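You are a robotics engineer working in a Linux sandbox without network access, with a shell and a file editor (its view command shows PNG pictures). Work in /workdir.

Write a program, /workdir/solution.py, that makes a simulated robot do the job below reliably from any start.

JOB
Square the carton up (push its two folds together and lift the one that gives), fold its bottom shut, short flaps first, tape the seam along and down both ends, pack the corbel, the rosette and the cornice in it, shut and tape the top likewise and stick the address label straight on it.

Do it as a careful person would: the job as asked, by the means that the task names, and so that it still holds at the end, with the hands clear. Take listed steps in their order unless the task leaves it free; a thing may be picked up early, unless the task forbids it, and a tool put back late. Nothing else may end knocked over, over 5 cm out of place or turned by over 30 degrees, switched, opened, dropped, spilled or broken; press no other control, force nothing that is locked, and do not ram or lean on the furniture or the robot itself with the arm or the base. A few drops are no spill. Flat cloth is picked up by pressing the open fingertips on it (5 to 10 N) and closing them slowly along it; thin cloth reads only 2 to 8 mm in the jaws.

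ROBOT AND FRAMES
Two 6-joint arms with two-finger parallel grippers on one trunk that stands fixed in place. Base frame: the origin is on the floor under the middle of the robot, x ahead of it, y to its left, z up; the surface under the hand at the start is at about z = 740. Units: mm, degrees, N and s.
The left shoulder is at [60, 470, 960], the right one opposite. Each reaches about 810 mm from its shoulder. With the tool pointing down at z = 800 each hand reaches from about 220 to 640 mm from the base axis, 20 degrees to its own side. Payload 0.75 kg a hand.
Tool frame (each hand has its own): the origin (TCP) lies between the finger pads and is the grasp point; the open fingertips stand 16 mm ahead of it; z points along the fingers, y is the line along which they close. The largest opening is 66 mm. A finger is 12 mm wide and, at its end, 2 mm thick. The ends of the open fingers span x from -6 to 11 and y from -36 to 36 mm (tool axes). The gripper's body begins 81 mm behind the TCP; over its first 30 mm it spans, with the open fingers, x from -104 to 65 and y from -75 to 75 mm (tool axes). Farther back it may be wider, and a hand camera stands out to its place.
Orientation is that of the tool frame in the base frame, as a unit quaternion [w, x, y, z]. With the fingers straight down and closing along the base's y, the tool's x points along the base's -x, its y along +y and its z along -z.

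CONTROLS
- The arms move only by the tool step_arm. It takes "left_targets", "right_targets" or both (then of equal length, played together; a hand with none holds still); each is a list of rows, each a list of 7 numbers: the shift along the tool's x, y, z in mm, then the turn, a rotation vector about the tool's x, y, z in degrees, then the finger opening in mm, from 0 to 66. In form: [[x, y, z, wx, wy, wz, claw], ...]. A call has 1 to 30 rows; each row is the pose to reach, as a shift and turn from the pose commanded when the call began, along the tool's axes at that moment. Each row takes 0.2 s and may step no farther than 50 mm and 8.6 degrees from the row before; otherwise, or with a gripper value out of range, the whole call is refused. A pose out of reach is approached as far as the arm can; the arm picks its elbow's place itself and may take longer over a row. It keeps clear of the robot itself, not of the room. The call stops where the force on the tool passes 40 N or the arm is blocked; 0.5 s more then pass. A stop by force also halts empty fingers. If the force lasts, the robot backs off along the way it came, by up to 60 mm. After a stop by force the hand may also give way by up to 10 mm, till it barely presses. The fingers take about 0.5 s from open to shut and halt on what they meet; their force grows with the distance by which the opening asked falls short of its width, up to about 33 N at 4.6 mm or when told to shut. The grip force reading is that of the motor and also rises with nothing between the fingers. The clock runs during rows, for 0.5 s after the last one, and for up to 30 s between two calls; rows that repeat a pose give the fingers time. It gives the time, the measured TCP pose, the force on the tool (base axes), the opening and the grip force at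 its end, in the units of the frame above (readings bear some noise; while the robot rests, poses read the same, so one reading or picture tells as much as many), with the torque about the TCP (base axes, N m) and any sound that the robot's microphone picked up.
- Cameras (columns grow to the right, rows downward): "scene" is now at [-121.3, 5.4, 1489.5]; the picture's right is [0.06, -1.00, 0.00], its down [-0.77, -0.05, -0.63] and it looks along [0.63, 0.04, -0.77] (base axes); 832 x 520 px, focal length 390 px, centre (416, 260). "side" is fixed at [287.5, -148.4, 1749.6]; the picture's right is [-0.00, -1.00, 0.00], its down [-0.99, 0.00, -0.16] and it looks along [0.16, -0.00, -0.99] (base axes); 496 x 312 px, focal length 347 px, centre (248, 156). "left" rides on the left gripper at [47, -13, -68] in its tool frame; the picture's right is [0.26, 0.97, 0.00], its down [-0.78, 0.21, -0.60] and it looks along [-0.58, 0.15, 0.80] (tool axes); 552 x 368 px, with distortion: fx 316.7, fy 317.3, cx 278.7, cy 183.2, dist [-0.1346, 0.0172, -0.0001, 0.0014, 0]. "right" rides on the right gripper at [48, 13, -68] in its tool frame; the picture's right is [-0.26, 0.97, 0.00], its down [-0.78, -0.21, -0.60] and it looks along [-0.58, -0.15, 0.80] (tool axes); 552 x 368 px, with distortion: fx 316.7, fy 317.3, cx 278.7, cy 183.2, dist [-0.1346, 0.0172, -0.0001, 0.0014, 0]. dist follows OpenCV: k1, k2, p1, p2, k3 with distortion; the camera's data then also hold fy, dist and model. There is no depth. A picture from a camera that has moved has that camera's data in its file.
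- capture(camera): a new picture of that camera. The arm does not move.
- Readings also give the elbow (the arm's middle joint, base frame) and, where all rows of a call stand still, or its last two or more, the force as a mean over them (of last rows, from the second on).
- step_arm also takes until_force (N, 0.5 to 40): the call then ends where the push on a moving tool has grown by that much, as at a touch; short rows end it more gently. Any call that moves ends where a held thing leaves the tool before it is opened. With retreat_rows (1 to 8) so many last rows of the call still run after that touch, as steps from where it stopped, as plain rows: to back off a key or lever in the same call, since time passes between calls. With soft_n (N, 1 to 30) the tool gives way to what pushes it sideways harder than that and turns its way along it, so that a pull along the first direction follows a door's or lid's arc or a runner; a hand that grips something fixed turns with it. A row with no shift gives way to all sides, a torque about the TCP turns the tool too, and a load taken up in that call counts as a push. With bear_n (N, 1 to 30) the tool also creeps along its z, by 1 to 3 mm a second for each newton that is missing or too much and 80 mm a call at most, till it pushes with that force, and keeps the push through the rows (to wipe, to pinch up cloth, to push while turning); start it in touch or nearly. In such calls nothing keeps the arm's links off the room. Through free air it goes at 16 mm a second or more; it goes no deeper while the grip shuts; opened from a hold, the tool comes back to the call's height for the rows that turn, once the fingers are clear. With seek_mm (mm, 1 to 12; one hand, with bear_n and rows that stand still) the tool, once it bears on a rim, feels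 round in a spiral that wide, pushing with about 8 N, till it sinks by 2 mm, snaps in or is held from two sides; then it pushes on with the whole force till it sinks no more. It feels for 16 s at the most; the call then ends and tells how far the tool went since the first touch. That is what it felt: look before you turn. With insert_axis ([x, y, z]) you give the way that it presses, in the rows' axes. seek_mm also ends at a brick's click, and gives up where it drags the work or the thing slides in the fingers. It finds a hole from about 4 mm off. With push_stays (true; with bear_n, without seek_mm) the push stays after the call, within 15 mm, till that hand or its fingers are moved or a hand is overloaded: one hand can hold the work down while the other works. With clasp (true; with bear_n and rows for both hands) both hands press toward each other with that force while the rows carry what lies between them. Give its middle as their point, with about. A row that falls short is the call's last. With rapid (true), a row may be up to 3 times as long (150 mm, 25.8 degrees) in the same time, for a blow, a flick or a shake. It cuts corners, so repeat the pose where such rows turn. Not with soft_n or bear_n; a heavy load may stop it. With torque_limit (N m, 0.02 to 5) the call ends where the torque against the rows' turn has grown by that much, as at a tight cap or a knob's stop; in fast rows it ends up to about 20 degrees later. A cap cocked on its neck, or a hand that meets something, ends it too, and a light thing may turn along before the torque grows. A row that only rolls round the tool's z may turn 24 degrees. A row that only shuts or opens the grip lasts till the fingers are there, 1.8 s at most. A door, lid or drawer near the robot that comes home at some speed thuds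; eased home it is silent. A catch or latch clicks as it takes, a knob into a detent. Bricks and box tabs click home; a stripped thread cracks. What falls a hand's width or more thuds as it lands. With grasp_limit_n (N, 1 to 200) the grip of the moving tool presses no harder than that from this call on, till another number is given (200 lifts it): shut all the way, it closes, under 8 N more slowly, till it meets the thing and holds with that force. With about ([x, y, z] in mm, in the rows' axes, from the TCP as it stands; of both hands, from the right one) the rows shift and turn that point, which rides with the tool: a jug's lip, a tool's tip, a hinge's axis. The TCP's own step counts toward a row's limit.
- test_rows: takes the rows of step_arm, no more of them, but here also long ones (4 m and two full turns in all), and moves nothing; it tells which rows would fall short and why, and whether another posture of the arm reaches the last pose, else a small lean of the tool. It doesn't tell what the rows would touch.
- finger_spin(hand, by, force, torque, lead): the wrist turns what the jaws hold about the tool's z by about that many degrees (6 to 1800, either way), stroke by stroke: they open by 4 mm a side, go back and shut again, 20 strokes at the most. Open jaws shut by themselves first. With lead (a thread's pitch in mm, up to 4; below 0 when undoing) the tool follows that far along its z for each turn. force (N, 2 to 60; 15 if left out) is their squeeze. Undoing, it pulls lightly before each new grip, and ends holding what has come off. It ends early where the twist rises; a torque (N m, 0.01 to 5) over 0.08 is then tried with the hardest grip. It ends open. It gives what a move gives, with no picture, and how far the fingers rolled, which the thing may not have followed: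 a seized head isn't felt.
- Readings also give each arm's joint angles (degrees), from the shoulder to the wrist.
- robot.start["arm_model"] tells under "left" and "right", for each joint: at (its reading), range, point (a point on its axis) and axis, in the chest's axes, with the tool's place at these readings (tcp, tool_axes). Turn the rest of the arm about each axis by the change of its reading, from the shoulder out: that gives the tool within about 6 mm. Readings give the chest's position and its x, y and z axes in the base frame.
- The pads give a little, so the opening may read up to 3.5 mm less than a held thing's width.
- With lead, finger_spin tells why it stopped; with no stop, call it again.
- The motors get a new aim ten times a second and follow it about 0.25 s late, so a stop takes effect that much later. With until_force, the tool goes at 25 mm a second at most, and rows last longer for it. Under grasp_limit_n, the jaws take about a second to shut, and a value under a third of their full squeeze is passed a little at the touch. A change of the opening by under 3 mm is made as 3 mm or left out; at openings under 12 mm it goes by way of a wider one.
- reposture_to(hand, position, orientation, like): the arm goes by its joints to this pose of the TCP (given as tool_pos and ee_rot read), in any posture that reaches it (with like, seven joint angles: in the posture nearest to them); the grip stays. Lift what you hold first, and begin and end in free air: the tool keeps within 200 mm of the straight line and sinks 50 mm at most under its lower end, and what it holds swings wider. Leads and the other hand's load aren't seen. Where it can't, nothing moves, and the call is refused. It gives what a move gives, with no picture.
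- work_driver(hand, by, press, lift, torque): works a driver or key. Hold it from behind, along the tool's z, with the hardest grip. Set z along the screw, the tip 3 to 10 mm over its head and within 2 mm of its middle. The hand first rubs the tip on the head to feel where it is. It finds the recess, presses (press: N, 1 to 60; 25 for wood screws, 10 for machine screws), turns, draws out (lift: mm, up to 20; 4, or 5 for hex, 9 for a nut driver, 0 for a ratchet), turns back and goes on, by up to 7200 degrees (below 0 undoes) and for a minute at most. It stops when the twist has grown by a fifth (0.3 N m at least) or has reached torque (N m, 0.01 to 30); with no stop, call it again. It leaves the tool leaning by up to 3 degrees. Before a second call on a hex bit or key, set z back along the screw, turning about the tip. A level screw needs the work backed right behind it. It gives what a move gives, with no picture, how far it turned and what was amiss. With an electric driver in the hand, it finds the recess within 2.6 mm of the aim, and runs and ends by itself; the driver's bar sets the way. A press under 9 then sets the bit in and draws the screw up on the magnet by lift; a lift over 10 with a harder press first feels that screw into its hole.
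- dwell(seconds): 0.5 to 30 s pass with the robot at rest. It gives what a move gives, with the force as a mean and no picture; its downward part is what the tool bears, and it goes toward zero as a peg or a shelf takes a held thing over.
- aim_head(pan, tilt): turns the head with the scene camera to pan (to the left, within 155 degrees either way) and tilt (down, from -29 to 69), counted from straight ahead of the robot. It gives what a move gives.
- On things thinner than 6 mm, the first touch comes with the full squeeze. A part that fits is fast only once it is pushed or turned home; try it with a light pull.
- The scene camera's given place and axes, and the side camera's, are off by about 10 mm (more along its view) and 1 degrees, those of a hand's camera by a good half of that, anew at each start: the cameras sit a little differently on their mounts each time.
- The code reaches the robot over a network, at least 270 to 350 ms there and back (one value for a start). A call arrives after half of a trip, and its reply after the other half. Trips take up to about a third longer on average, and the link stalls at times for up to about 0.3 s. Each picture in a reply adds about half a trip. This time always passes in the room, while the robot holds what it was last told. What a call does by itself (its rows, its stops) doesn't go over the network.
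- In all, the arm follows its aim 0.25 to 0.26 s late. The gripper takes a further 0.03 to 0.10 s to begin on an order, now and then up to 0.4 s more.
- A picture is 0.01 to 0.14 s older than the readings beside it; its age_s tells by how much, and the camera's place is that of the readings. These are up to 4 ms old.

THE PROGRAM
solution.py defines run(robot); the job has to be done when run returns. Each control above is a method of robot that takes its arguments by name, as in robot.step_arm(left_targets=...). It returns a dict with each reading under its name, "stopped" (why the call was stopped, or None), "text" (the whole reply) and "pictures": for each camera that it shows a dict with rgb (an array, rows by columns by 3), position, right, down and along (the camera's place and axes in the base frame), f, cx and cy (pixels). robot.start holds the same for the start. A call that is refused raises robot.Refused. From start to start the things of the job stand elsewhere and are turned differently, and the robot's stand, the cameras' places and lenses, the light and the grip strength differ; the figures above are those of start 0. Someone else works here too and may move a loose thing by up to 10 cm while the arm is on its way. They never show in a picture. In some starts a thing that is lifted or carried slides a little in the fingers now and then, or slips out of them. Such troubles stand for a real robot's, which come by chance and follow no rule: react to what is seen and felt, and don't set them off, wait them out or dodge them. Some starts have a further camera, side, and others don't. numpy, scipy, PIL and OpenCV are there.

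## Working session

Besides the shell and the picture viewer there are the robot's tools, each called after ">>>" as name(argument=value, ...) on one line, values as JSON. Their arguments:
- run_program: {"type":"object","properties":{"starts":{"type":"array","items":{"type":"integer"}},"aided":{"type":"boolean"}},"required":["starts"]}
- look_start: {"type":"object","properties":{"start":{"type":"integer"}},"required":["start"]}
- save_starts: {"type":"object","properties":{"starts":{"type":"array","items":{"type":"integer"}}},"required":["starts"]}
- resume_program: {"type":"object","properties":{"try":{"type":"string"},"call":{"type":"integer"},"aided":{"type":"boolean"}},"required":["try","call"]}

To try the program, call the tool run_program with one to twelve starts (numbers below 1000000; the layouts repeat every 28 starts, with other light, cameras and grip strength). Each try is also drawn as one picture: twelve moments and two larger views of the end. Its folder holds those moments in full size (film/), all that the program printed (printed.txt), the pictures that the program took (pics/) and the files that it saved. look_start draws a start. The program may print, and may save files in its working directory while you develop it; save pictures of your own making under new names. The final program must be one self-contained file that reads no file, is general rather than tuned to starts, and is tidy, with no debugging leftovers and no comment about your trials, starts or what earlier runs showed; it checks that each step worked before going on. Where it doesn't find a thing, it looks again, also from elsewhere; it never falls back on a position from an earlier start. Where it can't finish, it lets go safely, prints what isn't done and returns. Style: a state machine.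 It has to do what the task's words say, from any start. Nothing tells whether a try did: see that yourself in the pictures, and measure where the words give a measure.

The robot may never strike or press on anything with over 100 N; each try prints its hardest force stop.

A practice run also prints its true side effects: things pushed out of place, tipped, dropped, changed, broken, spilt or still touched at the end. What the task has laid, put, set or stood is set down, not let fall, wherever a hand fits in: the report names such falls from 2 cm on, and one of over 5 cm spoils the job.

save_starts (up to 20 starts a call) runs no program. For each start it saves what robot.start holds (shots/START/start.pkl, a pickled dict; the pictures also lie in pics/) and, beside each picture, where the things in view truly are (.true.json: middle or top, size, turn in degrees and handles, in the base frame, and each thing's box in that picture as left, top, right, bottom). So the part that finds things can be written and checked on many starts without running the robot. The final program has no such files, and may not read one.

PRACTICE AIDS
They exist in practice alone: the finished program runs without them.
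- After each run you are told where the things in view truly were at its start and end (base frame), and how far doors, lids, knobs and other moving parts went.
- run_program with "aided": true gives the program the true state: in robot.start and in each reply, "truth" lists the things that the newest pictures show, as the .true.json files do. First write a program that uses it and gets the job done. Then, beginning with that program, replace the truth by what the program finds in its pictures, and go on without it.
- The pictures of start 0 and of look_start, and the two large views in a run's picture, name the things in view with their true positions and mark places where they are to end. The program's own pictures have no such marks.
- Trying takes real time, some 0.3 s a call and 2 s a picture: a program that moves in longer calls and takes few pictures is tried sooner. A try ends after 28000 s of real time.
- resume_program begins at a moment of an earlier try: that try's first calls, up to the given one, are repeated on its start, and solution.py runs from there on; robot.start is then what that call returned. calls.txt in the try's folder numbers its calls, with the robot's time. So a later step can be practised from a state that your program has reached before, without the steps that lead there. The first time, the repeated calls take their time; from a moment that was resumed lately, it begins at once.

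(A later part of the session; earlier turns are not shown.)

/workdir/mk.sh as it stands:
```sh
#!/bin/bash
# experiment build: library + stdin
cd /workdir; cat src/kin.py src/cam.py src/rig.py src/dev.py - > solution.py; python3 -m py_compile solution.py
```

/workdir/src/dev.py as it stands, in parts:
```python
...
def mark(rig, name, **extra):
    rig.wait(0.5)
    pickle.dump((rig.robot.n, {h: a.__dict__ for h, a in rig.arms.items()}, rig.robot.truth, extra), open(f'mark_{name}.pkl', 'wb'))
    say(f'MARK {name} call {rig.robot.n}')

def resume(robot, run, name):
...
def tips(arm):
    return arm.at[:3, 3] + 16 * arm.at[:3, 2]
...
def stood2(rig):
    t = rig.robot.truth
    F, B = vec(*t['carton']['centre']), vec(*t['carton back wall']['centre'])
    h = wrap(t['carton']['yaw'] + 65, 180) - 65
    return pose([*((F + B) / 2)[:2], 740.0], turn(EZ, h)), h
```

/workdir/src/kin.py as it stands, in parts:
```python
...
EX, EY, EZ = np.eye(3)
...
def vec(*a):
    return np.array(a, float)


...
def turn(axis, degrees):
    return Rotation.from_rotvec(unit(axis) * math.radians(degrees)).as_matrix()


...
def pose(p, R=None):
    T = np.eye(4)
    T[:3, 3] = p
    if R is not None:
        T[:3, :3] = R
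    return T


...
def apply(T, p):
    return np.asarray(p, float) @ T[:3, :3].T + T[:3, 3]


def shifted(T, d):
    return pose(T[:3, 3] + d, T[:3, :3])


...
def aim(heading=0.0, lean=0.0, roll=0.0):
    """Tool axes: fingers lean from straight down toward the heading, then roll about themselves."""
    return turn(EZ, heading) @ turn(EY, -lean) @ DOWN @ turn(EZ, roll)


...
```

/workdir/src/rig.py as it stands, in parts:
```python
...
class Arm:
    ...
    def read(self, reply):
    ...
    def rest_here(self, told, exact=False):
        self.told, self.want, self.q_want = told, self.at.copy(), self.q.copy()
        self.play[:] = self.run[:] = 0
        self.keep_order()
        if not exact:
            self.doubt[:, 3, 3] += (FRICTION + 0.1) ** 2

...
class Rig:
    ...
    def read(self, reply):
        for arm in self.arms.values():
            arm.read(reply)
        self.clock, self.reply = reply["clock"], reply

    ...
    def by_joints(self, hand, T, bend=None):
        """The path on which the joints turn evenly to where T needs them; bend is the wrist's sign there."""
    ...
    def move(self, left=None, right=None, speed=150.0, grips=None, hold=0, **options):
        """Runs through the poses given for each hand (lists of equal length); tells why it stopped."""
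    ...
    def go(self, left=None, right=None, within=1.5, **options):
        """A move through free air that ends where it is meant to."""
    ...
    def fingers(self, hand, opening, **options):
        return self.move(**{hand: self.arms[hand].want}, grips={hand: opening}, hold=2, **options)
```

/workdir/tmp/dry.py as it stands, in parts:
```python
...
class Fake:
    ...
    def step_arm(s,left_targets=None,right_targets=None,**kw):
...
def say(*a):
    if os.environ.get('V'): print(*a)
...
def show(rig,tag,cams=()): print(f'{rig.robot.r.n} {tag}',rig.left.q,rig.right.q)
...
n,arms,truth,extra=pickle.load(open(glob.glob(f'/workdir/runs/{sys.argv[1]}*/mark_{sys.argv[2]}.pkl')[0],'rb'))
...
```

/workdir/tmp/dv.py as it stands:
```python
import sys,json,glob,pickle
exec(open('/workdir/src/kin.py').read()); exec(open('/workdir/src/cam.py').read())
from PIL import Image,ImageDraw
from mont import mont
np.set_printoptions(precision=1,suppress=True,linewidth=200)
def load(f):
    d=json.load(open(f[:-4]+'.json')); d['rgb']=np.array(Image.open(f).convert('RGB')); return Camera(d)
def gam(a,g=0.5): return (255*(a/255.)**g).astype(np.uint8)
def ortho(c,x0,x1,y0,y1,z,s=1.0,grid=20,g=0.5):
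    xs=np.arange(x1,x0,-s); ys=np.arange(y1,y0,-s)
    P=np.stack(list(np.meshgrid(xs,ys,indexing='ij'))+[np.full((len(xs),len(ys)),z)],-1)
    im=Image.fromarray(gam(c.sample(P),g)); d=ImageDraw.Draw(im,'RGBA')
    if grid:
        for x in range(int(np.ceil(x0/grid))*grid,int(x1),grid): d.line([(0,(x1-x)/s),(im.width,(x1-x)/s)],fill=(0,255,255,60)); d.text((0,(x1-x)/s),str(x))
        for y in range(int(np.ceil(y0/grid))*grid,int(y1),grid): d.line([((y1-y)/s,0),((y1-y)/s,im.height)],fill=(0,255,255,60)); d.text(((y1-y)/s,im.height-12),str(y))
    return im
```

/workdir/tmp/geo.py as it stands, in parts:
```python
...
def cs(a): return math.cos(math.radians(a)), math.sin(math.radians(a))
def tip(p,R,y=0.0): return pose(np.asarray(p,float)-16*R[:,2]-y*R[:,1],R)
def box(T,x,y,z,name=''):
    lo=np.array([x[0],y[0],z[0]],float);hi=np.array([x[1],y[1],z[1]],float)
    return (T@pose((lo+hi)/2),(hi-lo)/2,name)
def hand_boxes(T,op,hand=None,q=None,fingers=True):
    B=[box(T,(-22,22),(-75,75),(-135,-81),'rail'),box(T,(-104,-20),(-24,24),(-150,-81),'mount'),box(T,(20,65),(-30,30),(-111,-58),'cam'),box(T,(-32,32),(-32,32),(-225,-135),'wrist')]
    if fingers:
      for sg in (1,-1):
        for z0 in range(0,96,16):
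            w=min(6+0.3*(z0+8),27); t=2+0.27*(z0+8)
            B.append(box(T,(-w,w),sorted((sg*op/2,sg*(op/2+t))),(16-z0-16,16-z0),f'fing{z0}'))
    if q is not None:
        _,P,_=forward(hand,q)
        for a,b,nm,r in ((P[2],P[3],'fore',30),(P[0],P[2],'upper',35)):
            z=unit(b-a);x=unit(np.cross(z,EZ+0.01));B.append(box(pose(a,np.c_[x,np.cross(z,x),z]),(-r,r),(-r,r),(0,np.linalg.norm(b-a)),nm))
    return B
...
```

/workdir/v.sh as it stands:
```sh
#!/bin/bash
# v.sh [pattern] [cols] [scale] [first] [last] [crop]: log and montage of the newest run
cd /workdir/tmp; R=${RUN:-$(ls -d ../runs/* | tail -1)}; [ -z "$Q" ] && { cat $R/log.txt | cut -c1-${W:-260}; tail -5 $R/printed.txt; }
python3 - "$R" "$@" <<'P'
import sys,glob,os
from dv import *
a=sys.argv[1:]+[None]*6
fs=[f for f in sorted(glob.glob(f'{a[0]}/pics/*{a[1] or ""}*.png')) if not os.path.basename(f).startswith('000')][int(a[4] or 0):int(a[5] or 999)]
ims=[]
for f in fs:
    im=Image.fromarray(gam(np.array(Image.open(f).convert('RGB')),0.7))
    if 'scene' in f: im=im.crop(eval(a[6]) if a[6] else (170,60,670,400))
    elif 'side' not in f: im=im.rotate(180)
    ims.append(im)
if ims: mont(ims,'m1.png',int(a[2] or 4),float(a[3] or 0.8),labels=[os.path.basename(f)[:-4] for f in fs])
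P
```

View /workdir/tmp/m1.png

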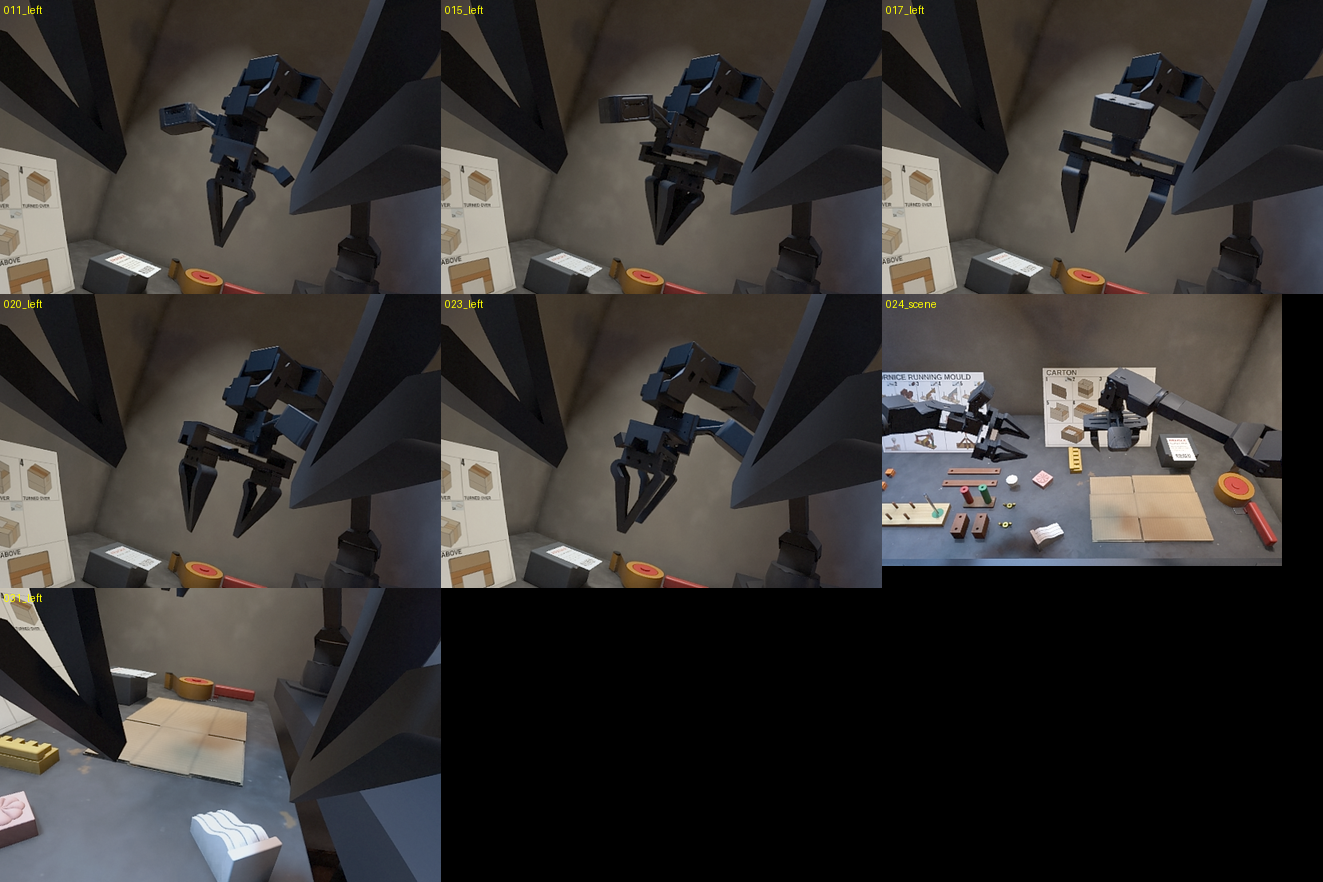

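```bash
cd /workdir; python3 - <<'E'
s=open('tmp/geo.py').read()
s=s.replace("box(T,(-104,-20),(-24,24),(-150,-81),'mount')","box(T,(-70,-20),(-20,20),(-150,-113),'brack'),box(T,(-104,-66),(-24,24),(-137,-98),'mount')").replace("box(T,(20,65),(-30,30),(-111,-58),'cam')","box(T,(20,65),(-28,28),(-100,-58),'cam')")
open('tmp/geo.py','w').write(s)
E
cat > tmp/run.py <<'E'
def run(robot):
    rig,x=resume(robot,'025','down'); L,R=rig.left,rig.right
    Bc=vec(*rig.robot.truth['carton back wall']['centre']); h=rig.robot.truth['carton']['yaw']
    K=pose(vec(*Bc[:2],740)-76.5*vec(*cs(h+90),0),turn(EZ,h)); Z=172; S=1
    def kp(s,n,z,hd,lean,roll,y=0): return tip(apply(K,vec(s,n,Z+z)),aim(h+hd,lean,roll),y)
    def kv(*a): return K[:3,:3]@vec(*a)
    def arc(b,r,off):
        c,s=cs(b); return r*s-off*c, r*c+off*s
    def lv(d,z): return kp(-105+d,-30*S,z,-90*S,0,0)
    def near(b,r,off):
        d,z=arc(b,r,off); return lv(d-35,z-4)
    rig.go(rig.by_joints('left',tip([300,200,1060],aim(-60,20)),1),grips={'left':66})
    rig.go(rig.by_joints('left',near(0,70,30))); rig.go(near(0,50,25)); show(rig,'over',('left','scene'))
    for bs in ((15,30,45),(60,75),(90,)):
        c,s=cs(bs[-1]); L.push=kv(c,0,-s)*2.5; R.push=kv(-2,0,0)
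        rig.move([near(b,46,3) for b in bs],R.want,speed=60); show(rig,f'near{bs[-1]}')
    R.push=vec(0,0,0); L.push=vec(0,0,-4)
    rig.move(lv(10,-30),R.want,speed=50); show(rig,'deep')
    rig.move(lv(4.5,-30),grips={'left':15},speed=10,hold=3); show(rig,'creased',('left','scene')); say(L.opening)
    L.push=vec(0,0,0); rig.move(lv(12,-30),grips={'left':50},speed=30,hold=1); rig.move(lv(20,-10),speed=50); show(rig,'stop')
    rig.fingers('right',44)
    rig.move(right=[shifted(R.want,vec(0,0,40)),tip(tips(R)+vec(0,0,105),aim(25,15,-90))],speed=80); 
    show(rig,'R off')
    def rv(s,n,z,lean=0): return kp(s,n*S,z,90,lean,90)
    def far(b,r,off):
        d,z=arc(b,r,off); return rv(105-d,76.5,z-4)
    rig.go(right=rig.by_joints('right',rv(145,76.5,95,12)))
    rig.go(right=far(0,50,32)); show(rig,'far0',('right','scene'))
    for bs in ((15,30,45),(60,75),(90,)):
        c,s=cs(bs[-1]); R.push=kv(-c,0,-s)*2.5
        rig.move(right=[far(b,46,3+8*cs(b)[0]) for b in bs],speed=60); show(rig,f'far{bs[-1]}')
    rig.move(right=rv(60,76.5,-10),speed=50); rig.fingers('right',0); show(rig,'R holds',('right','scene'))
    mark(rig,'short',K=K,h=h)
    def ll(n,z,s=-55): return kp(s,n*S,z,0,32,0)
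    def first(b,r,off):
        d,z=arc(b,r,off); return ll(-75+d,z)
    rig.move([lv(10,20),lv(-10,60),lv(-20,95)],speed=100); rig.go(rig.by_joints('left',ll(-110,95,-100)),grips={'left':0})
    rig.go(first(0,55,28)); show(rig,'first0')
    for bs in ((15,30),(45,60),(75,90)):
        c,s=cs(bs[1]); L.push=kv(0,c*S,-s)*2.8
        rig.move([first(b,52,3+5*cs(b)[0]) for b in bs],speed=60); show(rig,f'first{bs[1]}')
    L.push=vec(0,0,-10); rig.move(L.want,hold=2); show(rig,'press',('left','scene'))
    R.push=vec(0,0,0); rig.fingers('right',44)
    def second(b,r,off):
        d,z=arc(b,r,off); return rv(60,75-d-22,z)
    rig.move(right=[rv(60,72,50),second(0,52,8)],speed=80)
    for bs in ((15,30),(45,60),(75,90)):
        c,s=cs(bs[1]); R.push=kv(0,-c*S,-s)*2.8
        rig.move(right=[second(b,52,3) for b in bs],speed=60); show(rig,f'second{bs[1]}')
    R.push=vec(0,0,-8); rig.move(right=R.want,hold=2)
    L.push=vec(0,0,0); rig.move(ll(-15,18),speed=60); rig.go(ll(0,15),grips={'left':56}); L.push=vec(0,0,-10); rig.move(ll(0,3),speed=30,hold=1)
    R.push=vec(0,0,0)
    rig.go(right=shifted(R.want,kv(30,0,60))); rig.go(right=rig.by_joints('right',tip([400,-400,1000],aim(10,0))))
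    show(rig,'shut',('left','scene'))
    mark(rig,'shut')
E
./mk.sh < tmp/run.py; python3 tmp/dry.py 025 down
```

```text
  call 1: left q5 [ 36.9 -16.9 113.2 -89.4   2.5  74.1]
4 over [ 62.4  29.   64.7   0.   86.3 -93.6] [ 44.8  45.2  46.5  -0.   88.  -70.2]
5 near45 [ 62.7  44.8  40.   -0.   95.3 -93.3] [ 44.9  45.6  46.1  -0.   88.2 -70.2]
  call 6: hands (9, 'rail', 'rail')
6 near75 [ 62.8  49.6  34.8  -0.   95.7 -93.2] [ 44.9  45.6  46.1  -0.   88.2 -70.2]
  call 7: hands (9, 'rail', 'rail')
7 near90 [ 62.8  50.2  35.8  -0.   94.  -93.2] [ 44.9  45.6  46.1  -0.   88.2 -70.2]
  call 8: hands (9, 'rail', 'rail')
8 deep [ 62.8  49.6  42.5  -0.   87.9 -93.2] [ 44.8  45.6  46.1  -0.   88.2 -70.2]
  call 9: hands (9, 'rail', 'rail')
9 creased [ 62.8  47.7  46.1  -0.   86.2 -93.2] [ 44.8  45.6  46.1  -0.   88.2 -70.2]
  call 10: hands (9, 'rail', 'rail')
  call 11: hands (9, 'rail', 'rail')
11 stop [ 62.9  54.4  29.5   0.   96.1 -93.1] [ 44.8  45.6  46.1  -0.   88.2 -70.2]
  call 12: hands (9, 'rail', 'rail')
  call 13: hands (3, 'rail', 'rail')
13 R off [ 62.9  54.4  29.5   0.   96.1 -93.1] [ 47.   30.9  53.7  -5.6  81.6 -67.9]
16 far0 [ 62.9  54.4  29.5   0.   96.1 -93.1] [30.6 35.7 53.3 -0.  91.  96.6]
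17 far45 [ 62.9  54.4  29.5   0.   96.1 -93.1] [ 36.9  38.5  50.6   0.   91.  102.9]
18 far75 [ 62.9  54.4  29.5   0.   96.1 -93.1] [ 38.6  39.7  52.5   0.   87.7 104.6]
19 far90 [ 62.9  54.4  29.5   0.   96.1 -93.1] [ 38.9  40.2  54.4   0.   85.4 104.9]
21 R holds [ 62.9  54.4  29.5   0.   96.1 -93.1] [ 38.8  40.3  55.8   0.   83.8 104.8]
25 first0 [70.8 28.8 69.7 -3.3 49.7  6.3] [ 38.8  40.3  55.8   0.   83.8 104.8]
26 first30 [65.3 28.6 71.2  0.5 48.2 -0.9] [ 38.8  40.3  55.8   0.   83.8 104.8]
27 first60 [62.7 29.5 73.1  2.5 45.4 -4.6] [ 38.8  40.3  55.8   0.   83.8 104.8]
28 first90 [61.5 31.2 75.8  3.6 41.1 -6.5] [ 38.8  40.3  55.8   0.   83.8 104.8]
29 press [61.5 31.2 75.9  3.6 41.2 -6.5] [ 38.8  40.3  55.8   0.   83.8 104.8]
32 second30 [61.5 31.2 75.9  3.6 41.2 -6.5] [ 40.2  28.   66.3  -0.   85.7 106.2]
33 second60 [61.5 31.2 75.9  3.6 41.2 -6.5] [ 40.9  24.3  75.7   0.   79.9 106.9]
34 second90 [61.5 31.2 75.9  3.6 41.2 -6.5] [ 41.2  23.9  81.5   0.   74.7 107.2]
40 shut [ 58.9  31.7  75.1   5.6  41.8 -10.3] [ 11.6  -1.8 100.6  -0.   81.2   1.6]
time 87
```

```bash
cd /workdir; sed -i "s/def lv(d,z): return kp(-105+d,-30\*S,z,-90\*S,0,0)/def lv(d,z): return kp(-105+d,-30*S,z,0,10,90*S)/; s/return lv(d-35,z-4)/return lv(d-35,z-4-6)/; s/lv(10,-30)/lv(10,-35)/; s/lv(4.5,-30)/lv(4.5,-32)/; s/lv(12,-30)/lv(12,-32)/; s/lv(20,-10)/lv(20,-12)/" tmp/run.py; ./mk.sh < tmp/run.py; python3 tmp/dry.py 025 down | head -14
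```

```text
  call 1: left q5 [ 36.9 -16.9 113.2 -89.4   2.5  74.1]
5 over [ 62.1  21.3  79.    0.7  69.8 -94.1] [ 44.8  45.2  46.5  -0.   88.  -70.2]
6 near45 [ 62.5  33.7  61.5   0.6  74.8 -93.6] [ 44.9  45.6  46.1  -0.   88.2 -70.2]
7 near75 [ 62.6  37.5  58.7   0.6  73.8 -93.5] [ 44.9  45.6  46.1  -0.   88.2 -70.2]
8 near90 [ 62.6  38.4  59.3   0.6  72.3 -93.5] [ 44.9  45.6  46.1  -0.   88.2 -70.2]
9 deep [ 62.6  39.4  63.    0.6  67.6 -93.6] [ 44.8  45.6  46.1  -0.   88.2 -70.2]
10 creased [ 62.6  38.   65.    0.6  67.1 -93.6] [ 44.8  45.6  46.1  -0.   88.2 -70.2]
  call 12: hands (11, 'rail', 'rail')
12 stop [ 62.7  40.9  55.8   0.6  73.3 -93.5] [ 44.8  45.6  46.1  -0.   88.2 -70.2]
  call 13: hands (11, 'rail', 'rail')
  call 14: hands (11, 'wrist', 'mount')
14 R off [ 62.7  40.9  55.8   0.6  73.3 -93.5] [ 47.   30.9  53.7  -5.6  81.6 -67.9]
17 far0 [ 62.7  40.9  55.8   0.6  73.3 -93.5] [30.6 35.7 53.3 -0.  91.  96.6]
18 far45 [ 62.7  40.9  55.8   0.6  73.3 -93.5] [ 36.9  38.5  50.6   0.   91.  102.9]
```

>>> resume_program(try="runs/025_start15", call=109, aided=true)

```text
start 15: the program ran to its end; ended at 302 s after 82 calls; force stops 1, the hardest at 44 N; side effects: sample carton front bottom is still touched; picture: runs/031_start15/film.png
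truly, at the start (base frame, mm): corbel middle [631.0, -51.0, 765.0], turned -94.0 degrees; carton inside top [398.0, -140.0, 818.0], turned -90.0 degrees; rosette middle [560.0, 111.0, 751.0], turned -10.0 degrees; cornice middle [644.0, -221.0, 757.0], turned -154.0 degrees; address label middle [635.0, -365.0, 815.0], turned -90.0 degrees; mould stock middle [485.0, 760.0, 811.0], turned -90.0 degrees; mould slipper middle [405.0, 560.0, 800.0], turned -90.0 degrees; zinc cornice profile middle [485.0, 820.0, 794.0], turned -90.0 degrees; carton back bottom flap middle [354.0, -290.0, 751.0], turned to 0.0 degrees (shut 90.0, open 0.0); carton back wall middle [440.0, -290.0, 751.0], turned to 178.0 degrees (shut 90.0, open 0.0); packing piece middle [420.0, 880.0, 805.0], turned -90.0 degrees; carton back top flap middle [526.0, -290.0, 751.0], turned to 0.0 degrees (shut 90.0, open 0.0); red tape gun middle [449.0, -521.0, 769.0], turned 2.0 degrees; carton front bottom flap middle [354.0, -140.0, 742.0], turned to 0.0 degrees (shut 90.0, open 0.0); red pillar middle [455.0, 360.0, 784.0], turned -90.0 degrees; carton left bottom flap middle [358.0, -110.0, 748.0], turned to 0.0 degrees (shut 90.0, open 0.0)
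truly, at the end (base frame, mm): carton middle [394.0, -51.0, 860.0], turned -79.0 degrees; corbel middle [631.0, -51.0, 765.0], turned -94.0 degrees; carton inside top [470.0, -37.0, 902.0], turned -79.0 degrees; rosette middle [560.0, 111.0, 751.0], turned -10.0 degrees; cornice middle [644.0, -221.0, 757.0], turned -154.0 degrees; address label middle [635.0, -365.0, 815.0], turned -90.0 degrees; carton front bottom flap middle [396.0, -51.0, 946.0], turned to 3.1 degrees (shut 90.0, open 0.0); carton left bottom flap middle [456.0, 27.0, 902.0], turned to 92.7 degrees (shut 90.0, open 0.0); carton front top flap middle [382.0, -54.0, 776.0], turned to -19.8 degrees (shut 90.0, open 0.0); carton right bottom flap middle [489.0, -136.0, 942.0], turned to 12.8 degrees (shut 90.0, open 0.0); carton right wall middle [491.0, -145.0, 860.0], turned to 87.4 degrees (shut 90.0, open 0.0); carton left wall middle [450.0, 65.0, 860.0], turned to 87.4 degrees (shut 90.0, open 0.0); carton back bottom flap middle [546.0, -28.0, 946.0], turned to 0.5 degrees (shut 90.0, open 0.0); carton back wall middle [546.0, -28.0, 860.0], turned to 92.6 degrees (shut 90.0, open 0.0); carton right top flap middle [491.0, -145.0, 778.0], turned to 0.3 degrees (shut 90.0, open 0.0); red tape gun middle [449.0, -521.0, 769.0], turned 2.0 degrees
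truly, parts that move: carton back bottom flap turns from 90 (shut) to 0 (open) degrees: 0 at the start, -0.2 to 0.6 on the way, 0.5 at the end; carton back wall turns from 90 (shut) to 0 (open) degrees: 178 at the start, 87.5 to 178 on the way, 92.6 at the end; carton back top flap turns from 90 (shut) to 0 (open) degrees: 0 at the start, 0 to 19.9 on the way, 19.9 at the end; carton front bottom flap turns from 90 (shut) to 0 (open) degrees: 0 at the start, -3.5 to 3.7 on the way, 3.1 at the end; carton left bottom flap turns from 90 (shut) to 0 (open) degrees: 0 at the start, 0 to 166 on the way, 92.7 at the end; carton right bottom flap turns from 90 (shut) to 0 (open) degrees: -0 at the start, -0 to 24.1 on the way, 12.8 at the end; carton right wall turns from 90 (shut) to 0 (open) degrees: 82.3 at the start, 82.1 to 92.5 on the way, 87.4 at the end; carton left wall turns from 90 (shut) to 0 (open) degrees: 82.3 at the start, 82.1 to 92.5 on the way, 87.4 at the end
```

```bash
cd /workdir; W=170 ./v.sh "" 6 0.5 0
```

```text
#117 over: c[307, -122, 865] y-66.0 t89 L=82 B=98 R=82 b[40 -0 -4 0 ] t[0 -0 0? 0 ]  | l e[ 0  1 -1] F[ 1 -2  4] r e[0 0 4] F[ 5  4 -1]
#119 near45: c[309, -129, 864] y-64.0 t88 L=86 B=94 R=86 b[59 -0 -2 -0 ] t[0 -0 0? 0 ]  | l e[ 0  0 -4] F[-7 15 -2] r e[-5  6  8] F[ -8 -10  -4]
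#121 near75: c[312, -134, 864] y-64.0 t88 L=87 B=93 R=87 b[81 -0 -2 -0 ] t[0 -0? 1 0 ]  | l e[ 1  1 -4] F[-8 15  1] r e[-4  4  8] F[-6 -9 -4]
#123 near90: c[312, -134, 864] y-64.0 t88 L=87 B=93 R=87 b[92 -0 -2 -0 ] t[0 -0? 1 0 ]  | l e[ 1  1 -3] F[ 2 -2  8] r e[-4  4  8] F[-6 -8 -3]
#125 deep: c[312, -134, 864] y-65.0 t89 L=87 B=93 R=87 b[122 -0 -1 -0 ] t[0 -0? 1 0 ]  | l e[ 3  0 -7] F[ 1 -3  8] r e[-2  1  6] F[6 7 1]
   STOP 126 ['stopped in row 5 (left hand): the held thing left the tool; the commanded pose is now the measured one']
#128 creased: c[316, -141, 865] y-64.0 t89 L=88 B=92 R=88 b[166 -0 -1 -0 ] t[0 -0? 0 0 ]  | l e[0 0 0] F[-4 10 -2] r e[0 0 0] F[3 2 0]
14.0
#131 stop: c[318, -143, 866] y-64.0 t89 L=88 B=92 R=88 b[101 -0 -1 0 ] t[0 -0? 0 0 ]  | l e[ 0 -1 -4] F[-9 17 -3] r e[ 2 -2  0] F[ 3 -1  0]
#134 R off: c[321, -144, 864] y-64.0 t90 L=87 B=93 R=87 b[101 -0 -1 0 ] t[0 -0? 1 0 ]  | l e[ 1 -2 -3] F[-6 12 -2] r e[-4  2 -1] F[10 10  2]
#143 far0: c[321, -144, 864] y-64.0 t90 L=87 B=93 R=87 b[100 -0 -1 0 ] t[0 -0? 1 0 ]  | l e[ 2 -3 -3] F[-2  6 -1] r e[0 1 0] F[-14  -8  -4]
#145 far45: c[335, -145, 864] y-56.0 t90 L=90 B=90 R=90 b[98 17 -1 0 ] t[0 -0 1 0 ]  | l e[-1 -3 -4] F[-5  5  2] r e[ 15 -14   3] F[ 3 -5  6]
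#147 far75: c[338, -145, 864] y-54.0 t90 L=92 B=88 R=92 b[99 21 -1 1 ] t[0 -0 1 0 ]  | l e[-2 -3 -4] F[-4  5  4] r e[ 25 -31  -1] F[  4 -10  10]
#149 far90: c[338, -145, 864] y-54.0 t90 L=92 B=88 R=92 b[99 23 -1 1 ] t[0 -0 1 0 ]  | l e[-3 -3 -4] F[-4  5  3] r e[ 29 -36   2] F[10 -6 13]
#153 R holds: c[347, -140, 864] y-48.0 t91 L=88 B=92 R=88 b[99 24 -2 1 ] t[0 -0 -1 14 ]  | l e[-3 -3 -4] F[-4  5  2] r e[ 25 -28   4] F[ 6 -6 16]
MARK short call 154
#160 first0: c[340, -132, 864] y-47.0 t91 L=87 B=93 R=87 b[99 24 -1 0 ] t[0? -0 -1 13 ]  | l e[ 1 -1  0] F[-4 13 -3] r e[ 19 -18   4] F[ 4 -4 14]
#162 first30: c[340, -131, 864] y-47.0 t91 L=88 B=92 R=88 b[93 24 4 0 ] t[0? -0 -2 13 ]  | l e[-23 -13   5] F[ -4 -11  12] r e[ 19 -18   4] F[ 5 -3 13]
#164 first60: c[341, -130, 864] y-47.0 t91 L=88 B=92 R=88 b[93 24 4 0 ] t[0 -0 -2 14 ]  | l e[-43 -26  21] F[-10  -8  24] r e[ 20 -18   3] F[ 5 -3 11]
#166 first90: c[347, -125, 863] y-47.0 t91 L=88 B=92 R=88 b[93 24 4 0 ] t[0? -0 -7 19 ]  | l e[-46 -33  43] F[-10  -4  34] r e[ 20 -17   2] F[ 6 -4 10]
   STOP 167 ['stopped in row 2 (left hand): the force on the tool passed its limit at 44 N (the readings are from after the stop); the commanded pose is now the measured 
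#169 press: c[342, -111, 864] y-47.0 t90 L=87 B=93 R=87 b[93 11 2 0 ] t[0? 0 -1 6 ]  | l e[0 0 0] F[-2  2  0] r e[0 0 0] F[-2 -2  2]
#173 second30: c[320, -94, 864] y-55.0 t90 L=87 B=93 R=87 b[93 13 2 0 ] t[-0? 0 -0 6 ]  | l e[1 0 0] F[-1  0 -1] r e[ 1 -2 -4] F[13 10  2]
#175 second60: c[312, -86, 864] y-57.0 t90 L=87 B=93 R=87 b[93 12 2 0 ] t[-0 0 -0 6 ]  | l e[2 0 1] F[ 0  1 -1] r e[-1  0 -6] F[11  8  2]
#177 second90: c[311, -84, 864] y-59.0 t90 L=87 B=93 R=87 b[93 17 -1 0 ] t[-0 0 -0 6 ]  | l e[0 0 1] F[-1  0  1] r e[ 3 -1  3] F[ 8  4 11]
   STOP 181 ['stopped in row 3 (left hand): the arm was blocked (hand on something outside); the commanded pose is now the measured one']
#190 shut: c[394, -51, 860] y-79.0 t90 L=87 B=93 R=87 b[93 13 3 0 ] t[3? 0 -20 20 ]  | l e[-9 -8 -5] F[-6  1 27] r e[ 0 -1  0] F[9 2 2]
MARK shut call 191
```

```bash
cd /workdir; python3 - <<'E'
s=open('src/rig.py').read()
s=s.replace('''        return self.move(**{hand: self.arms[hand].want}, grips={hand: opening}, hold=2, **options)
''','''        self.arms[hand].grip = opening
        self.read(self.robot.step_arm(**{hand + "_targets": [[0.0] * 6 + [float(opening)]] * 2}, **options))
        if self.reply["stopped"] and "now the measured one" in self.reply["text"]:
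            for arm in self.arms.values():
                arm.rest_here(arm.at.copy())
        return self.arms[hand].opening
''')
open('src/rig.py','w').write(s)
E
cat > tmp/run.py <<'E'
def run(robot):
    rig,x=resume(robot,'025','down'); L,R=rig.left,rig.right
    rig.go(rig.by_joints('left',tip([300,200,1060],aim(-60,20)),1),grips={'left':44})
    rig.move(right=[shifted(R.want,vec(0,0,10)),shifted(R.want,vec(-7,25,10))],speed=60); rig.go(right=R.want); rig.move(right=shifted(R.want,vec(0,0,-11)),speed=30)
    rig.fingers('right',44)
    rig.move(right=[shifted(R.want,vec(0,0,40)),tip(tips(R)+vec(0,0,105),aim(25,20,-90))],speed=80)
    rig.go(right=rig.by_joints('right',tip([450,-250,1030],aim(25,10,90))))
    show(rig,'stood'); mark(rig,'stood')
    K,h=stood2(rig); Z=172
    Fc=vec(*rig.robot.truth['carton']['centre']); K=pose(vec(*Fc[:2],740)+76.5*vec(*cs(h+90),0),turn(EZ,h))
    def kp(s,n,z,hd,lean,roll,y=0): return tip(apply(K,vec(s,n,Z+z)),aim(h+hd,lean,roll),y)
    def kv(*a): return K[:3,:3]@vec(*a)
    def arc(b,r,off):
        c,s=cs(b); return r*s-off*c, r*c+off*s
    def rv(s,n,z,lean=0): return kp(s,n,z,90,lean,90)
    def far(b,r,off):
        d,z=arc(b,r,off); return rv(105-d,76.5,z-4,8*cs(b)[0])
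    rig.go(rig.by_joints('left',kp(-20,-76.5,95,0,28,0)),rig.by_joints('right',rv(160,76.5,95,15)))
    rig.go(kp(-10,-76.5,-10,0,15,0),speed=80); rig.fingers('left',0); show(rig,'L holds',('left','scene'))
    rig.go(right=far(0,50,45)); show(rig,'far0',('right','scene'))
    for bs in ((0,15,30,45),(60,75),(90,)):
        c,s=cs(bs[-1]); R.push=kv(-c,0,-s)*2.5+kv(-1,0,0); L.push=-R.push*vec(1,1,0)
        rig.move(L.want,[far(b,46,3+8*cs(b)[0]) for b in bs],speed=60); show(rig,f'far{bs[-1]}')
    R.push=vec(0,0,-3); L.push=vec(0,0,0)
    rig.move(L.want,rv(60,76.5,-10),speed=50); rig.fingers('right',0); show(rig,'R holds',('right','scene'))
    rig.fingers('left',66)
    def lv(d,z): return kp(-105+d,-30,z,0,10,90)
    def near(b,r,off):
        d,z=arc(b,r,off); return lv(d-35,z-10)
    rig.move([kp(-10,-76.5,40,0,20,0),kp(-25,-76.5,95,0,28,0)],speed=100)
    rig.go(rig.by_joints('left',near(0,105,30))); rig.go(near(0,50,25)); show(rig,'over')
    for bs in ((15,30,45),(60,75,90)):
        c,s=cs(bs[-1]); L.push=kv(c,0,-s)*2.5; R.push=kv(-2*c,0,-3)
        rig.move([near(b,46,3) for b in bs],R.want,speed=60); show(rig,f'near{bs[-1]}')
    L.push=vec(0,0,-2)
    rig.move(lv(8,-32),speed=50); rig.fingers('left',15); show(rig,'creased'); say(L.opening)
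    L.push=vec(0,0,0); rig.fingers('left',50); rig.move([lv(12,-32),lv(15,20),lv(-10,60),lv(-20,95)],speed=80); show(rig,'short')
    mark(rig,'short',K=K,h=h)
    def ll(n,z,s=-55): return kp(s,n,z,0,32,0)
    def first(b,r,off):
        d,z=arc(b,r,off); return ll(-75+d,z)
    rig.go(rig.by_joints('left',ll(-110,95,-100)),grips={'left':0})
    rig.go(first(0,55,28)); show(rig,'first0')
    for bs in ((15,30),(45,60),(75,90)):
        c,s=cs(bs[1]); L.push=kv(0,c,-s)*2.8
        rig.move([first(b,52,3+5*cs(b)[0]) for b in bs],speed=60); show(rig,f'first{bs[1]}')
    L.push=vec(0,0,-10); rig.move(L.want,hold=2); show(rig,'press',('left','scene'))
    R.push=vec(0,0,0); rig.fingers('right',44)
    def second(b,r,off):
        d,z=arc(b,r,off); return rv(60,75-d-22,z)
    rig.move(right=[rv(60,72,50),second(0,52,8)],speed=80)
    for bs in ((15,30),(45,60),(75,90)):
        c,s=cs(bs[1]); R.push=kv(0,-c,-s)*2.8
        rig.move(right=[second(b,52,3) for b in bs],speed=60); show(rig,f'second{bs[1]}')
    R.push=vec(0,0,-8); rig.move(right=R.want,hold=2)
    L.push=vec(0,0,0); rig.move(ll(-15,18),speed=60); rig.go(ll(0,15),grips={'left':56}); L.push=vec(0,0,-10); rig.move(ll(0,3),speed=30,hold=1)
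    R.push=vec(0,0,0)
    rig.go(right=shifted(R.want,kv(30,0,60))); rig.go(right=rig.by_joints('right',tip([400,-400,1000],aim(10,0))))
    show(rig,'shut',('left','scene'))
    mark(rig,'shut')
E
./mk.sh < tmp/run.py; python3 tmp/dry.py 025 down
```

```text
  call 1: left q5 [ 36.9 -16.9 113.2 -89.4   2.5  74.1]
9 stood [ 45.4 -13.3 103.9   5.3  70.1 -15.5] [29.8  9.8 80.7 -0.9 79.5 94.9]
13 L holds [67.4 53.4 32.8 -0.4 78.8  1.4] [31.  22.2 67.8 -1.9 75.1 97.2]
14 far0 [67.4 53.4 32.8 -0.4 78.8  1.4] [31.8 28.7 65.7 -1.1 77.7 97.9]
15 far45 [67.4 53.4 32.8 -0.4 78.8  1.4] [ 39.5  34.4  58.   -1.5  82.2 105.6]
16 far75 [67.4 53.4 32.8 -0.4 78.8  1.4] [ 40.8  39.3  53.3  -0.6  85.4 106.9]
17 far90 [67.4 53.4 32.8 -0.4 78.8  1.4] [ 40.9  41.9  51.3   0.   86.8 106.9]
19 R holds [67.4 53.4 32.8 -0.4 78.8  1.4] [ 40.8  42.   52.8   0.   85.2 106.8]
23 over [ 61.8  17.5  84.8   0.8  67.8 -94.4] [ 40.8  42.   52.8   0.   85.2 106.8]
24 near45 [ 62.3  29.2  69.1   0.7  71.7 -93.9] [ 40.8  42.   52.8   0.   85.2 106.8]
25 near90 [ 62.4  33.9  67.3   0.7  68.8 -93.8] [ 40.8  42.   52.8   0.   85.2 106.8]
27 creased [ 62.4  34.5  71.1   0.7  64.4 -93.9] [ 40.8  42.   52.8   0.   85.2 106.8]
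29 short [ 62.1  24.9  62.8   0.7  82.4 -93.9] [ 40.8  42.   52.8   0.   85.2 106.8]
32 first0 [70.9 24.7 76.4 -3.6 47.1  6.6] [ 40.8  42.   52.8   0.   85.2 106.8]
33 first30 [65.2 24.6 77.8  0.6 45.6 -1.1] [ 40.8  42.   52.8   0.   85.2 106.8]
34 first60 [62.4 25.6 79.6  2.8 42.8 -5.1] [ 40.8  42.   52.8   0.   85.2 106.8]
35 first90 [61.2 27.4 82.2  4.  38.5 -7.2] [ 40.8  42.   52.8   0.   85.2 106.8]
36 press [61.2 27.5 82.2  4.  38.6 -7.2] [ 40.8  42.   52.8   0.   85.2 106.8]
39 second30 [61.2 27.5 82.2  4.  38.6 -7.2] [ 42.3  29.5  63.8  -0.   86.7 108.3]
40 second60 [61.2 27.5 82.2  4.  38.6 -7.2] [ 43.1  25.7  73.5   0.   80.8 109.1]
41 second90 [61.2 27.5 82.2  4.  38.6 -7.2] [ 43.4  25.2  79.3   0.   75.5 109.4]
47 shut [ 58.5  27.9  81.5   6.3  39.2 -11.3] [ 11.6  -1.8 100.6  -0.   81.2   1.6]
time 101
```

>>> resume_program(try="runs/025_start15", call=109, aided=true)

```text
start 15: the program ran to its end; ended at 329 s after 99 calls; force stops 0; side effects: sample carton front bottom is still touched; picture: runs/032_start15/film.png
truly, at the start (base frame, mm): corbel middle [631.0, -51.0, 765.0], turned -94.0 degrees; carton inside top [398.0, -140.0, 818.0], turned -90.0 degrees; rosette middle [560.0, 111.0, 751.0], turned -10.0 degrees; cornice middle [644.0, -221.0, 757.0], turned -154.0 degrees; address label middle [635.0, -365.0, 815.0], turned -90.0 degrees; mould stock middle [485.0, 760.0, 811.0], turned -90.0 degrees; mould slipper middle [405.0, 560.0, 800.0], turned -90.0 degrees; zinc cornice profile middle [485.0, 820.0, 794.0], turned -90.0 degrees; carton back bottom flap middle [354.0, -290.0, 751.0], turned to 0.0 degrees (shut 90.0, open 0.0); carton back wall middle [440.0, -290.0, 751.0], turned to 178.0 degrees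 (shut 90.0, open 0.0); packing piece middle [420.0, 880.0, 805.0], turned -90.0 degrees; carton back top flap middle [526.0, -290.0, 751.0], turned to 0.0 degrees (shut 90.0, open 0.0); red tape gun middle [449.0, -521.0, 769.0], turned 2.0 degrees; carton front bottom flap middle [354.0, -140.0, 742.0], turned to 0.0 degrees (shut 90.0, open 0.0); red pillar middle [455.0, 360.0, 784.0], turned -90.0 degrees; carton left bottom flap middle [358.0, -110.0, 748.0], turned to 0.0 degrees (shut 90.0, open 0.0)
truly, at the end (base frame, mm): carton middle [398.0, 58.0, 860.0], turned -76.0 degrees; corbel middle [631.0, -51.0, 765.0], turned -94.0 degrees; carton inside top [472.0, 76.0, 904.0], turned -76.0 degrees; rosette middle [576.0, 116.0, 751.0], turned 2.0 degrees; cornice middle [644.0, -221.0, 757.0], turned -154.0 degrees; address label middle [635.0, -365.0, 815.0], turned -90.0 degrees; carton front bottom flap middle [393.0, 57.0, 946.0], turned to -4.7 degrees (shut 90.0, open 0.0); carton right bottom flap middle [496.0, -28.0, 944.0], turned to 8.8 degrees (shut 90.0, open 0.0); carton front top flap middle [387.0, 56.0, 776.0], turned to -21.5 degrees (shut 90.0, open 0.0); carton right wall middle [499.0, -33.0, 862.0], turned to 85.5 degrees (shut 90.0, open 0.0); carton left bottom flap middle [453.0, 140.0, 923.0], turned to 64.4 degrees (shut 90.0, open 0.0); carton right top flap middle [501.0, -32.0, 779.0], turned to 0.4 degrees (shut 90.0, open 0.0); carton back bottom flap middle [547.0, 82.0, 950.0], turned to 1.2 degrees (shut 90.0, open 0.0); carton back wall middle [550.0, 83.0, 864.0], turned to 94.5 degrees (shut 90.0, open 0.0); carton left top flap middle [451.0, 175.0, 780.0], turned to -0.1 degrees (shut 90.0, open 0.0); red tape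 gun middle [449.0, -521.0, 769.0], turned 2.0 degrees
truly, parts that move: carton back bottom flap turns from 90 (shut) to 0 (open) degrees: 0 at the start, -4.4 to 2.9 on the way, 1.2 at the end; carton back wall turns from 90 (shut) to 0 (open) degrees: 178 at the start, 81.3 to 178 on the way, 94.5 at the end; carton back top flap turns from 90 (shut) to 0 (open) degrees: 0 at the start, -0.3 to 4 on the way, 2.5 at the end; carton front bottom flap turns from 90 (shut) to 0 (open) degrees: 0 at the start, -4.7 to 2.7 on the way, -4.7 at the end; carton left bottom flap turns from 90 (shut) to 0 (open) degrees: 0 at the start, 0 to 125.5 on the way, 64.4 at the end; carton right bottom flap turns from 90 (shut) to 0 (open) degrees: -0 at the start, -0 to 22.3 on the way, 8.8 at the end; carton right wall turns from 90 (shut) to 0 (open) degrees: 82.3 at the start, 81.7 to 98.7 on the way, 85.5 at the end; carton left wall turns from 90 (shut) to 0 (open) degrees: 82.3 at the start, 81.7 to 98.7 on the way, 91.4 at the end
```

```bash
cd /workdir; W=170 ./v.sh "" 6 0.5 0
```

```text
#125 stood: c[300, -96, 864] y-66.0 t90 L=82 B=98 R=82 b[40 -0 -4 0 ] t[0? -0 1? 0 ]  | l e[ 1 -2  2] F[-1  1  0] r e[1 0 1] F[-9 -5 -5]
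MARK stood call 126
#137 L holds: c[293, -96, 864] y-70.0 t90 L=85 B=95 R=85 b[40 -0 -1 0 ] t[0 -0 0 0? ]  | l e[0 0 2] F[ 2 -5 11] r e[1 1 1] F[-5 -3 -1]
#141 far0: c[294, -96, 864] y-70.0 t90 L=85 B=95 R=85 b[40 -0 -1 0 ] t[0 -0 0 0? ]  | l e[0 0 1] F[ 1 -4 11] r e[-1  0  0] F[-8 -5 -1]
#143 far45: c[300, -94, 864] y-64.0 t90 L=96 B=84 R=96 b[40 15 1 -2 ] t[0 -0 2 0? ]  | l e[6 2 2] F[ 3 -5 13] r e[ 6 -8  1] F[ -8 -16   0]
#145 far75: c[302, -93, 864] y-64.0 t90 L=97 B=83 R=97 b[40 17 1 -2 ] t[0 -0 1 0? ]  | l e[8 3 2] F[  4 -10  13] r e[ 20 -22   6] F[ -6 -18   8]
#147 far90: c[303, -92, 864] y-64.0 t90 L=96 B=84 R=96 b[40 20 0 -2 ] t[0 -0 0 0? ]  | l e[8 4 2] F[0 3 7] r e[ 23 -26  11] F[ -4 -16  12]
#151 R holds: c[301, -92, 864] y-62.0 t90 L=98 B=82 R=98 b[39 21 -0 -3 ] t[0? -0 3 -0 ]  | l e[7 4 2] F[  4 -10  12] r e[ 19 -21   1] F[ 4 -5 10]
#161 over: c[257, -31, 864] y-61.0 t90 L=83 B=97 R=83 b[39 9 -2 -1 ] t[0 -0 2? -0 ]  | l e[ 0  0 -1] F[-5  8 -3] r e[-2 -2 -9] F[-2 -2  2]
#163 near45: c[263, -45, 864] y-59.0 t90 L=86 B=94 R=86 b[61 12 -2 -1 ] t[0 -0 2? -0 ]  | l e[ 1  3 -4] F[-7 13  2] r e[-5  1 -9] F[-6 -8 -2]
#165 near90: c[267, -53, 864] y-58.0 t90 L=87 B=93 R=87 b[110 11 -2 -1 ] t[0 -0 1 -0? ]  | l e[ 1  2 -4] F[-2  4  5] r e[ 0 -4 -9] F[-6 -7  0]
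#168 creased: c[257, -41, 864] y-61.0 t90 L=87 B=93 R=87 b[111 9 -1 -1 ] t[0 -0? 1 -0 ]  | l e[ 1  0 -5] F[ 1 -1  4] r e[-1 -3 -9] F[-6 -6  0]
15.1
#171 short: c[245, -19, 864] y-64.0 t90 L=87 B=93 R=87 b[96 9 -1 -1 ] t[0 -0 1? 0 ]  | l e[ 0  1 -5] F[ 0  0 -5] r e[-1 -2 -9] F[-2 -1 -1]
MARK short call 172
#177 first0: c[245, -19, 864] y-64.0 t90 L=87 B=93 R=87 b[95 9 -0 -1 ] t[0? -0 1 0 ]  | l e[-1 -1  1] F[-4  8 -2] r e[ -1  -2 -10] F[-2 -2  0]
#179 first30: c[279, -4, 864] y-70.0 t90 L=91 B=89 R=91 b[65 9 2 3 ] t[0? -0 -4 2 ]  | l e[-11  -7   2] F[-6 -3  9] r e[  4  -8 -10] F[ 2 -1  2]
#181 first60: c[289, -1, 863] y-73.0 t90 L=91 B=89 R=91 b[65 9 2 3 ] t[0? -0 -8 2 ]  | l e[-27 -17  14] F[-9 -4 18] r e[  9 -13 -10] F[ 0 -4 -1]
#183 first90: c[307, 24, 864] y-83.0 t90 L=91? B=89 R=91 b[65 9 2 3 ] t[0 -0 -4 2 ]  | l e[-27 -15   3] F[-9 -2 15] r e[ 15 -19 -10] F[ 2 -5 -2]
#186 press: c[308, 24, 864] y-83.0 t90 L=91? B=89 R=91 b[65 9 2 3 ] t[0 -0 -4 2 ]  | l e[-26 -14   2] F[-7 -5 31] r e[ 15 -20 -11] F[ 4 -5 -2]
#190 second30: c[322, 30, 862] y-83.0 t89 L=91? B=92 R=88 b[64 9 3 1 ] t[0 -0 -15 2 ]  | l e[-12  -7   0] F[-2 -4 24] r e[-5  2 -9] F[12 12  2]
#192 second60: c[323, 31, 862] y-83.0 t89 L=91? B=92 R=88 b[64 9 3 1 ] t[0? -0 -16 3 ]  | l e[-12  -7   0] F[-1 -5 25] r e[ -3   0 -10] F[11 11  1]
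#194 second90: c[323, 31, 861] y-83.0 t89 L=91? B=92 R=88 b[64 9 2 1 ] t[0? -0 -17 4 ]  | l e[-11  -7   0] F[-1 -4 24] r e[ -2  -1 -10] F[10 10 -1]
#207 shut: c[398, 58, 860] y-76.0 t88 L=91? B=94 R=86 b[64 9 -5 1 ] t[-0 0 -22 3 ]  | l e[ 7  8 -4] F[-2  5 25] r e[ 0 -1  0] F[10  2  2]
MARK shut call 208
```

```bash
cd /workdir; Q=1 ./v.sh "" 3 1.0 2 8 "(330,150,600,360)"
```

```text
(no output)
```

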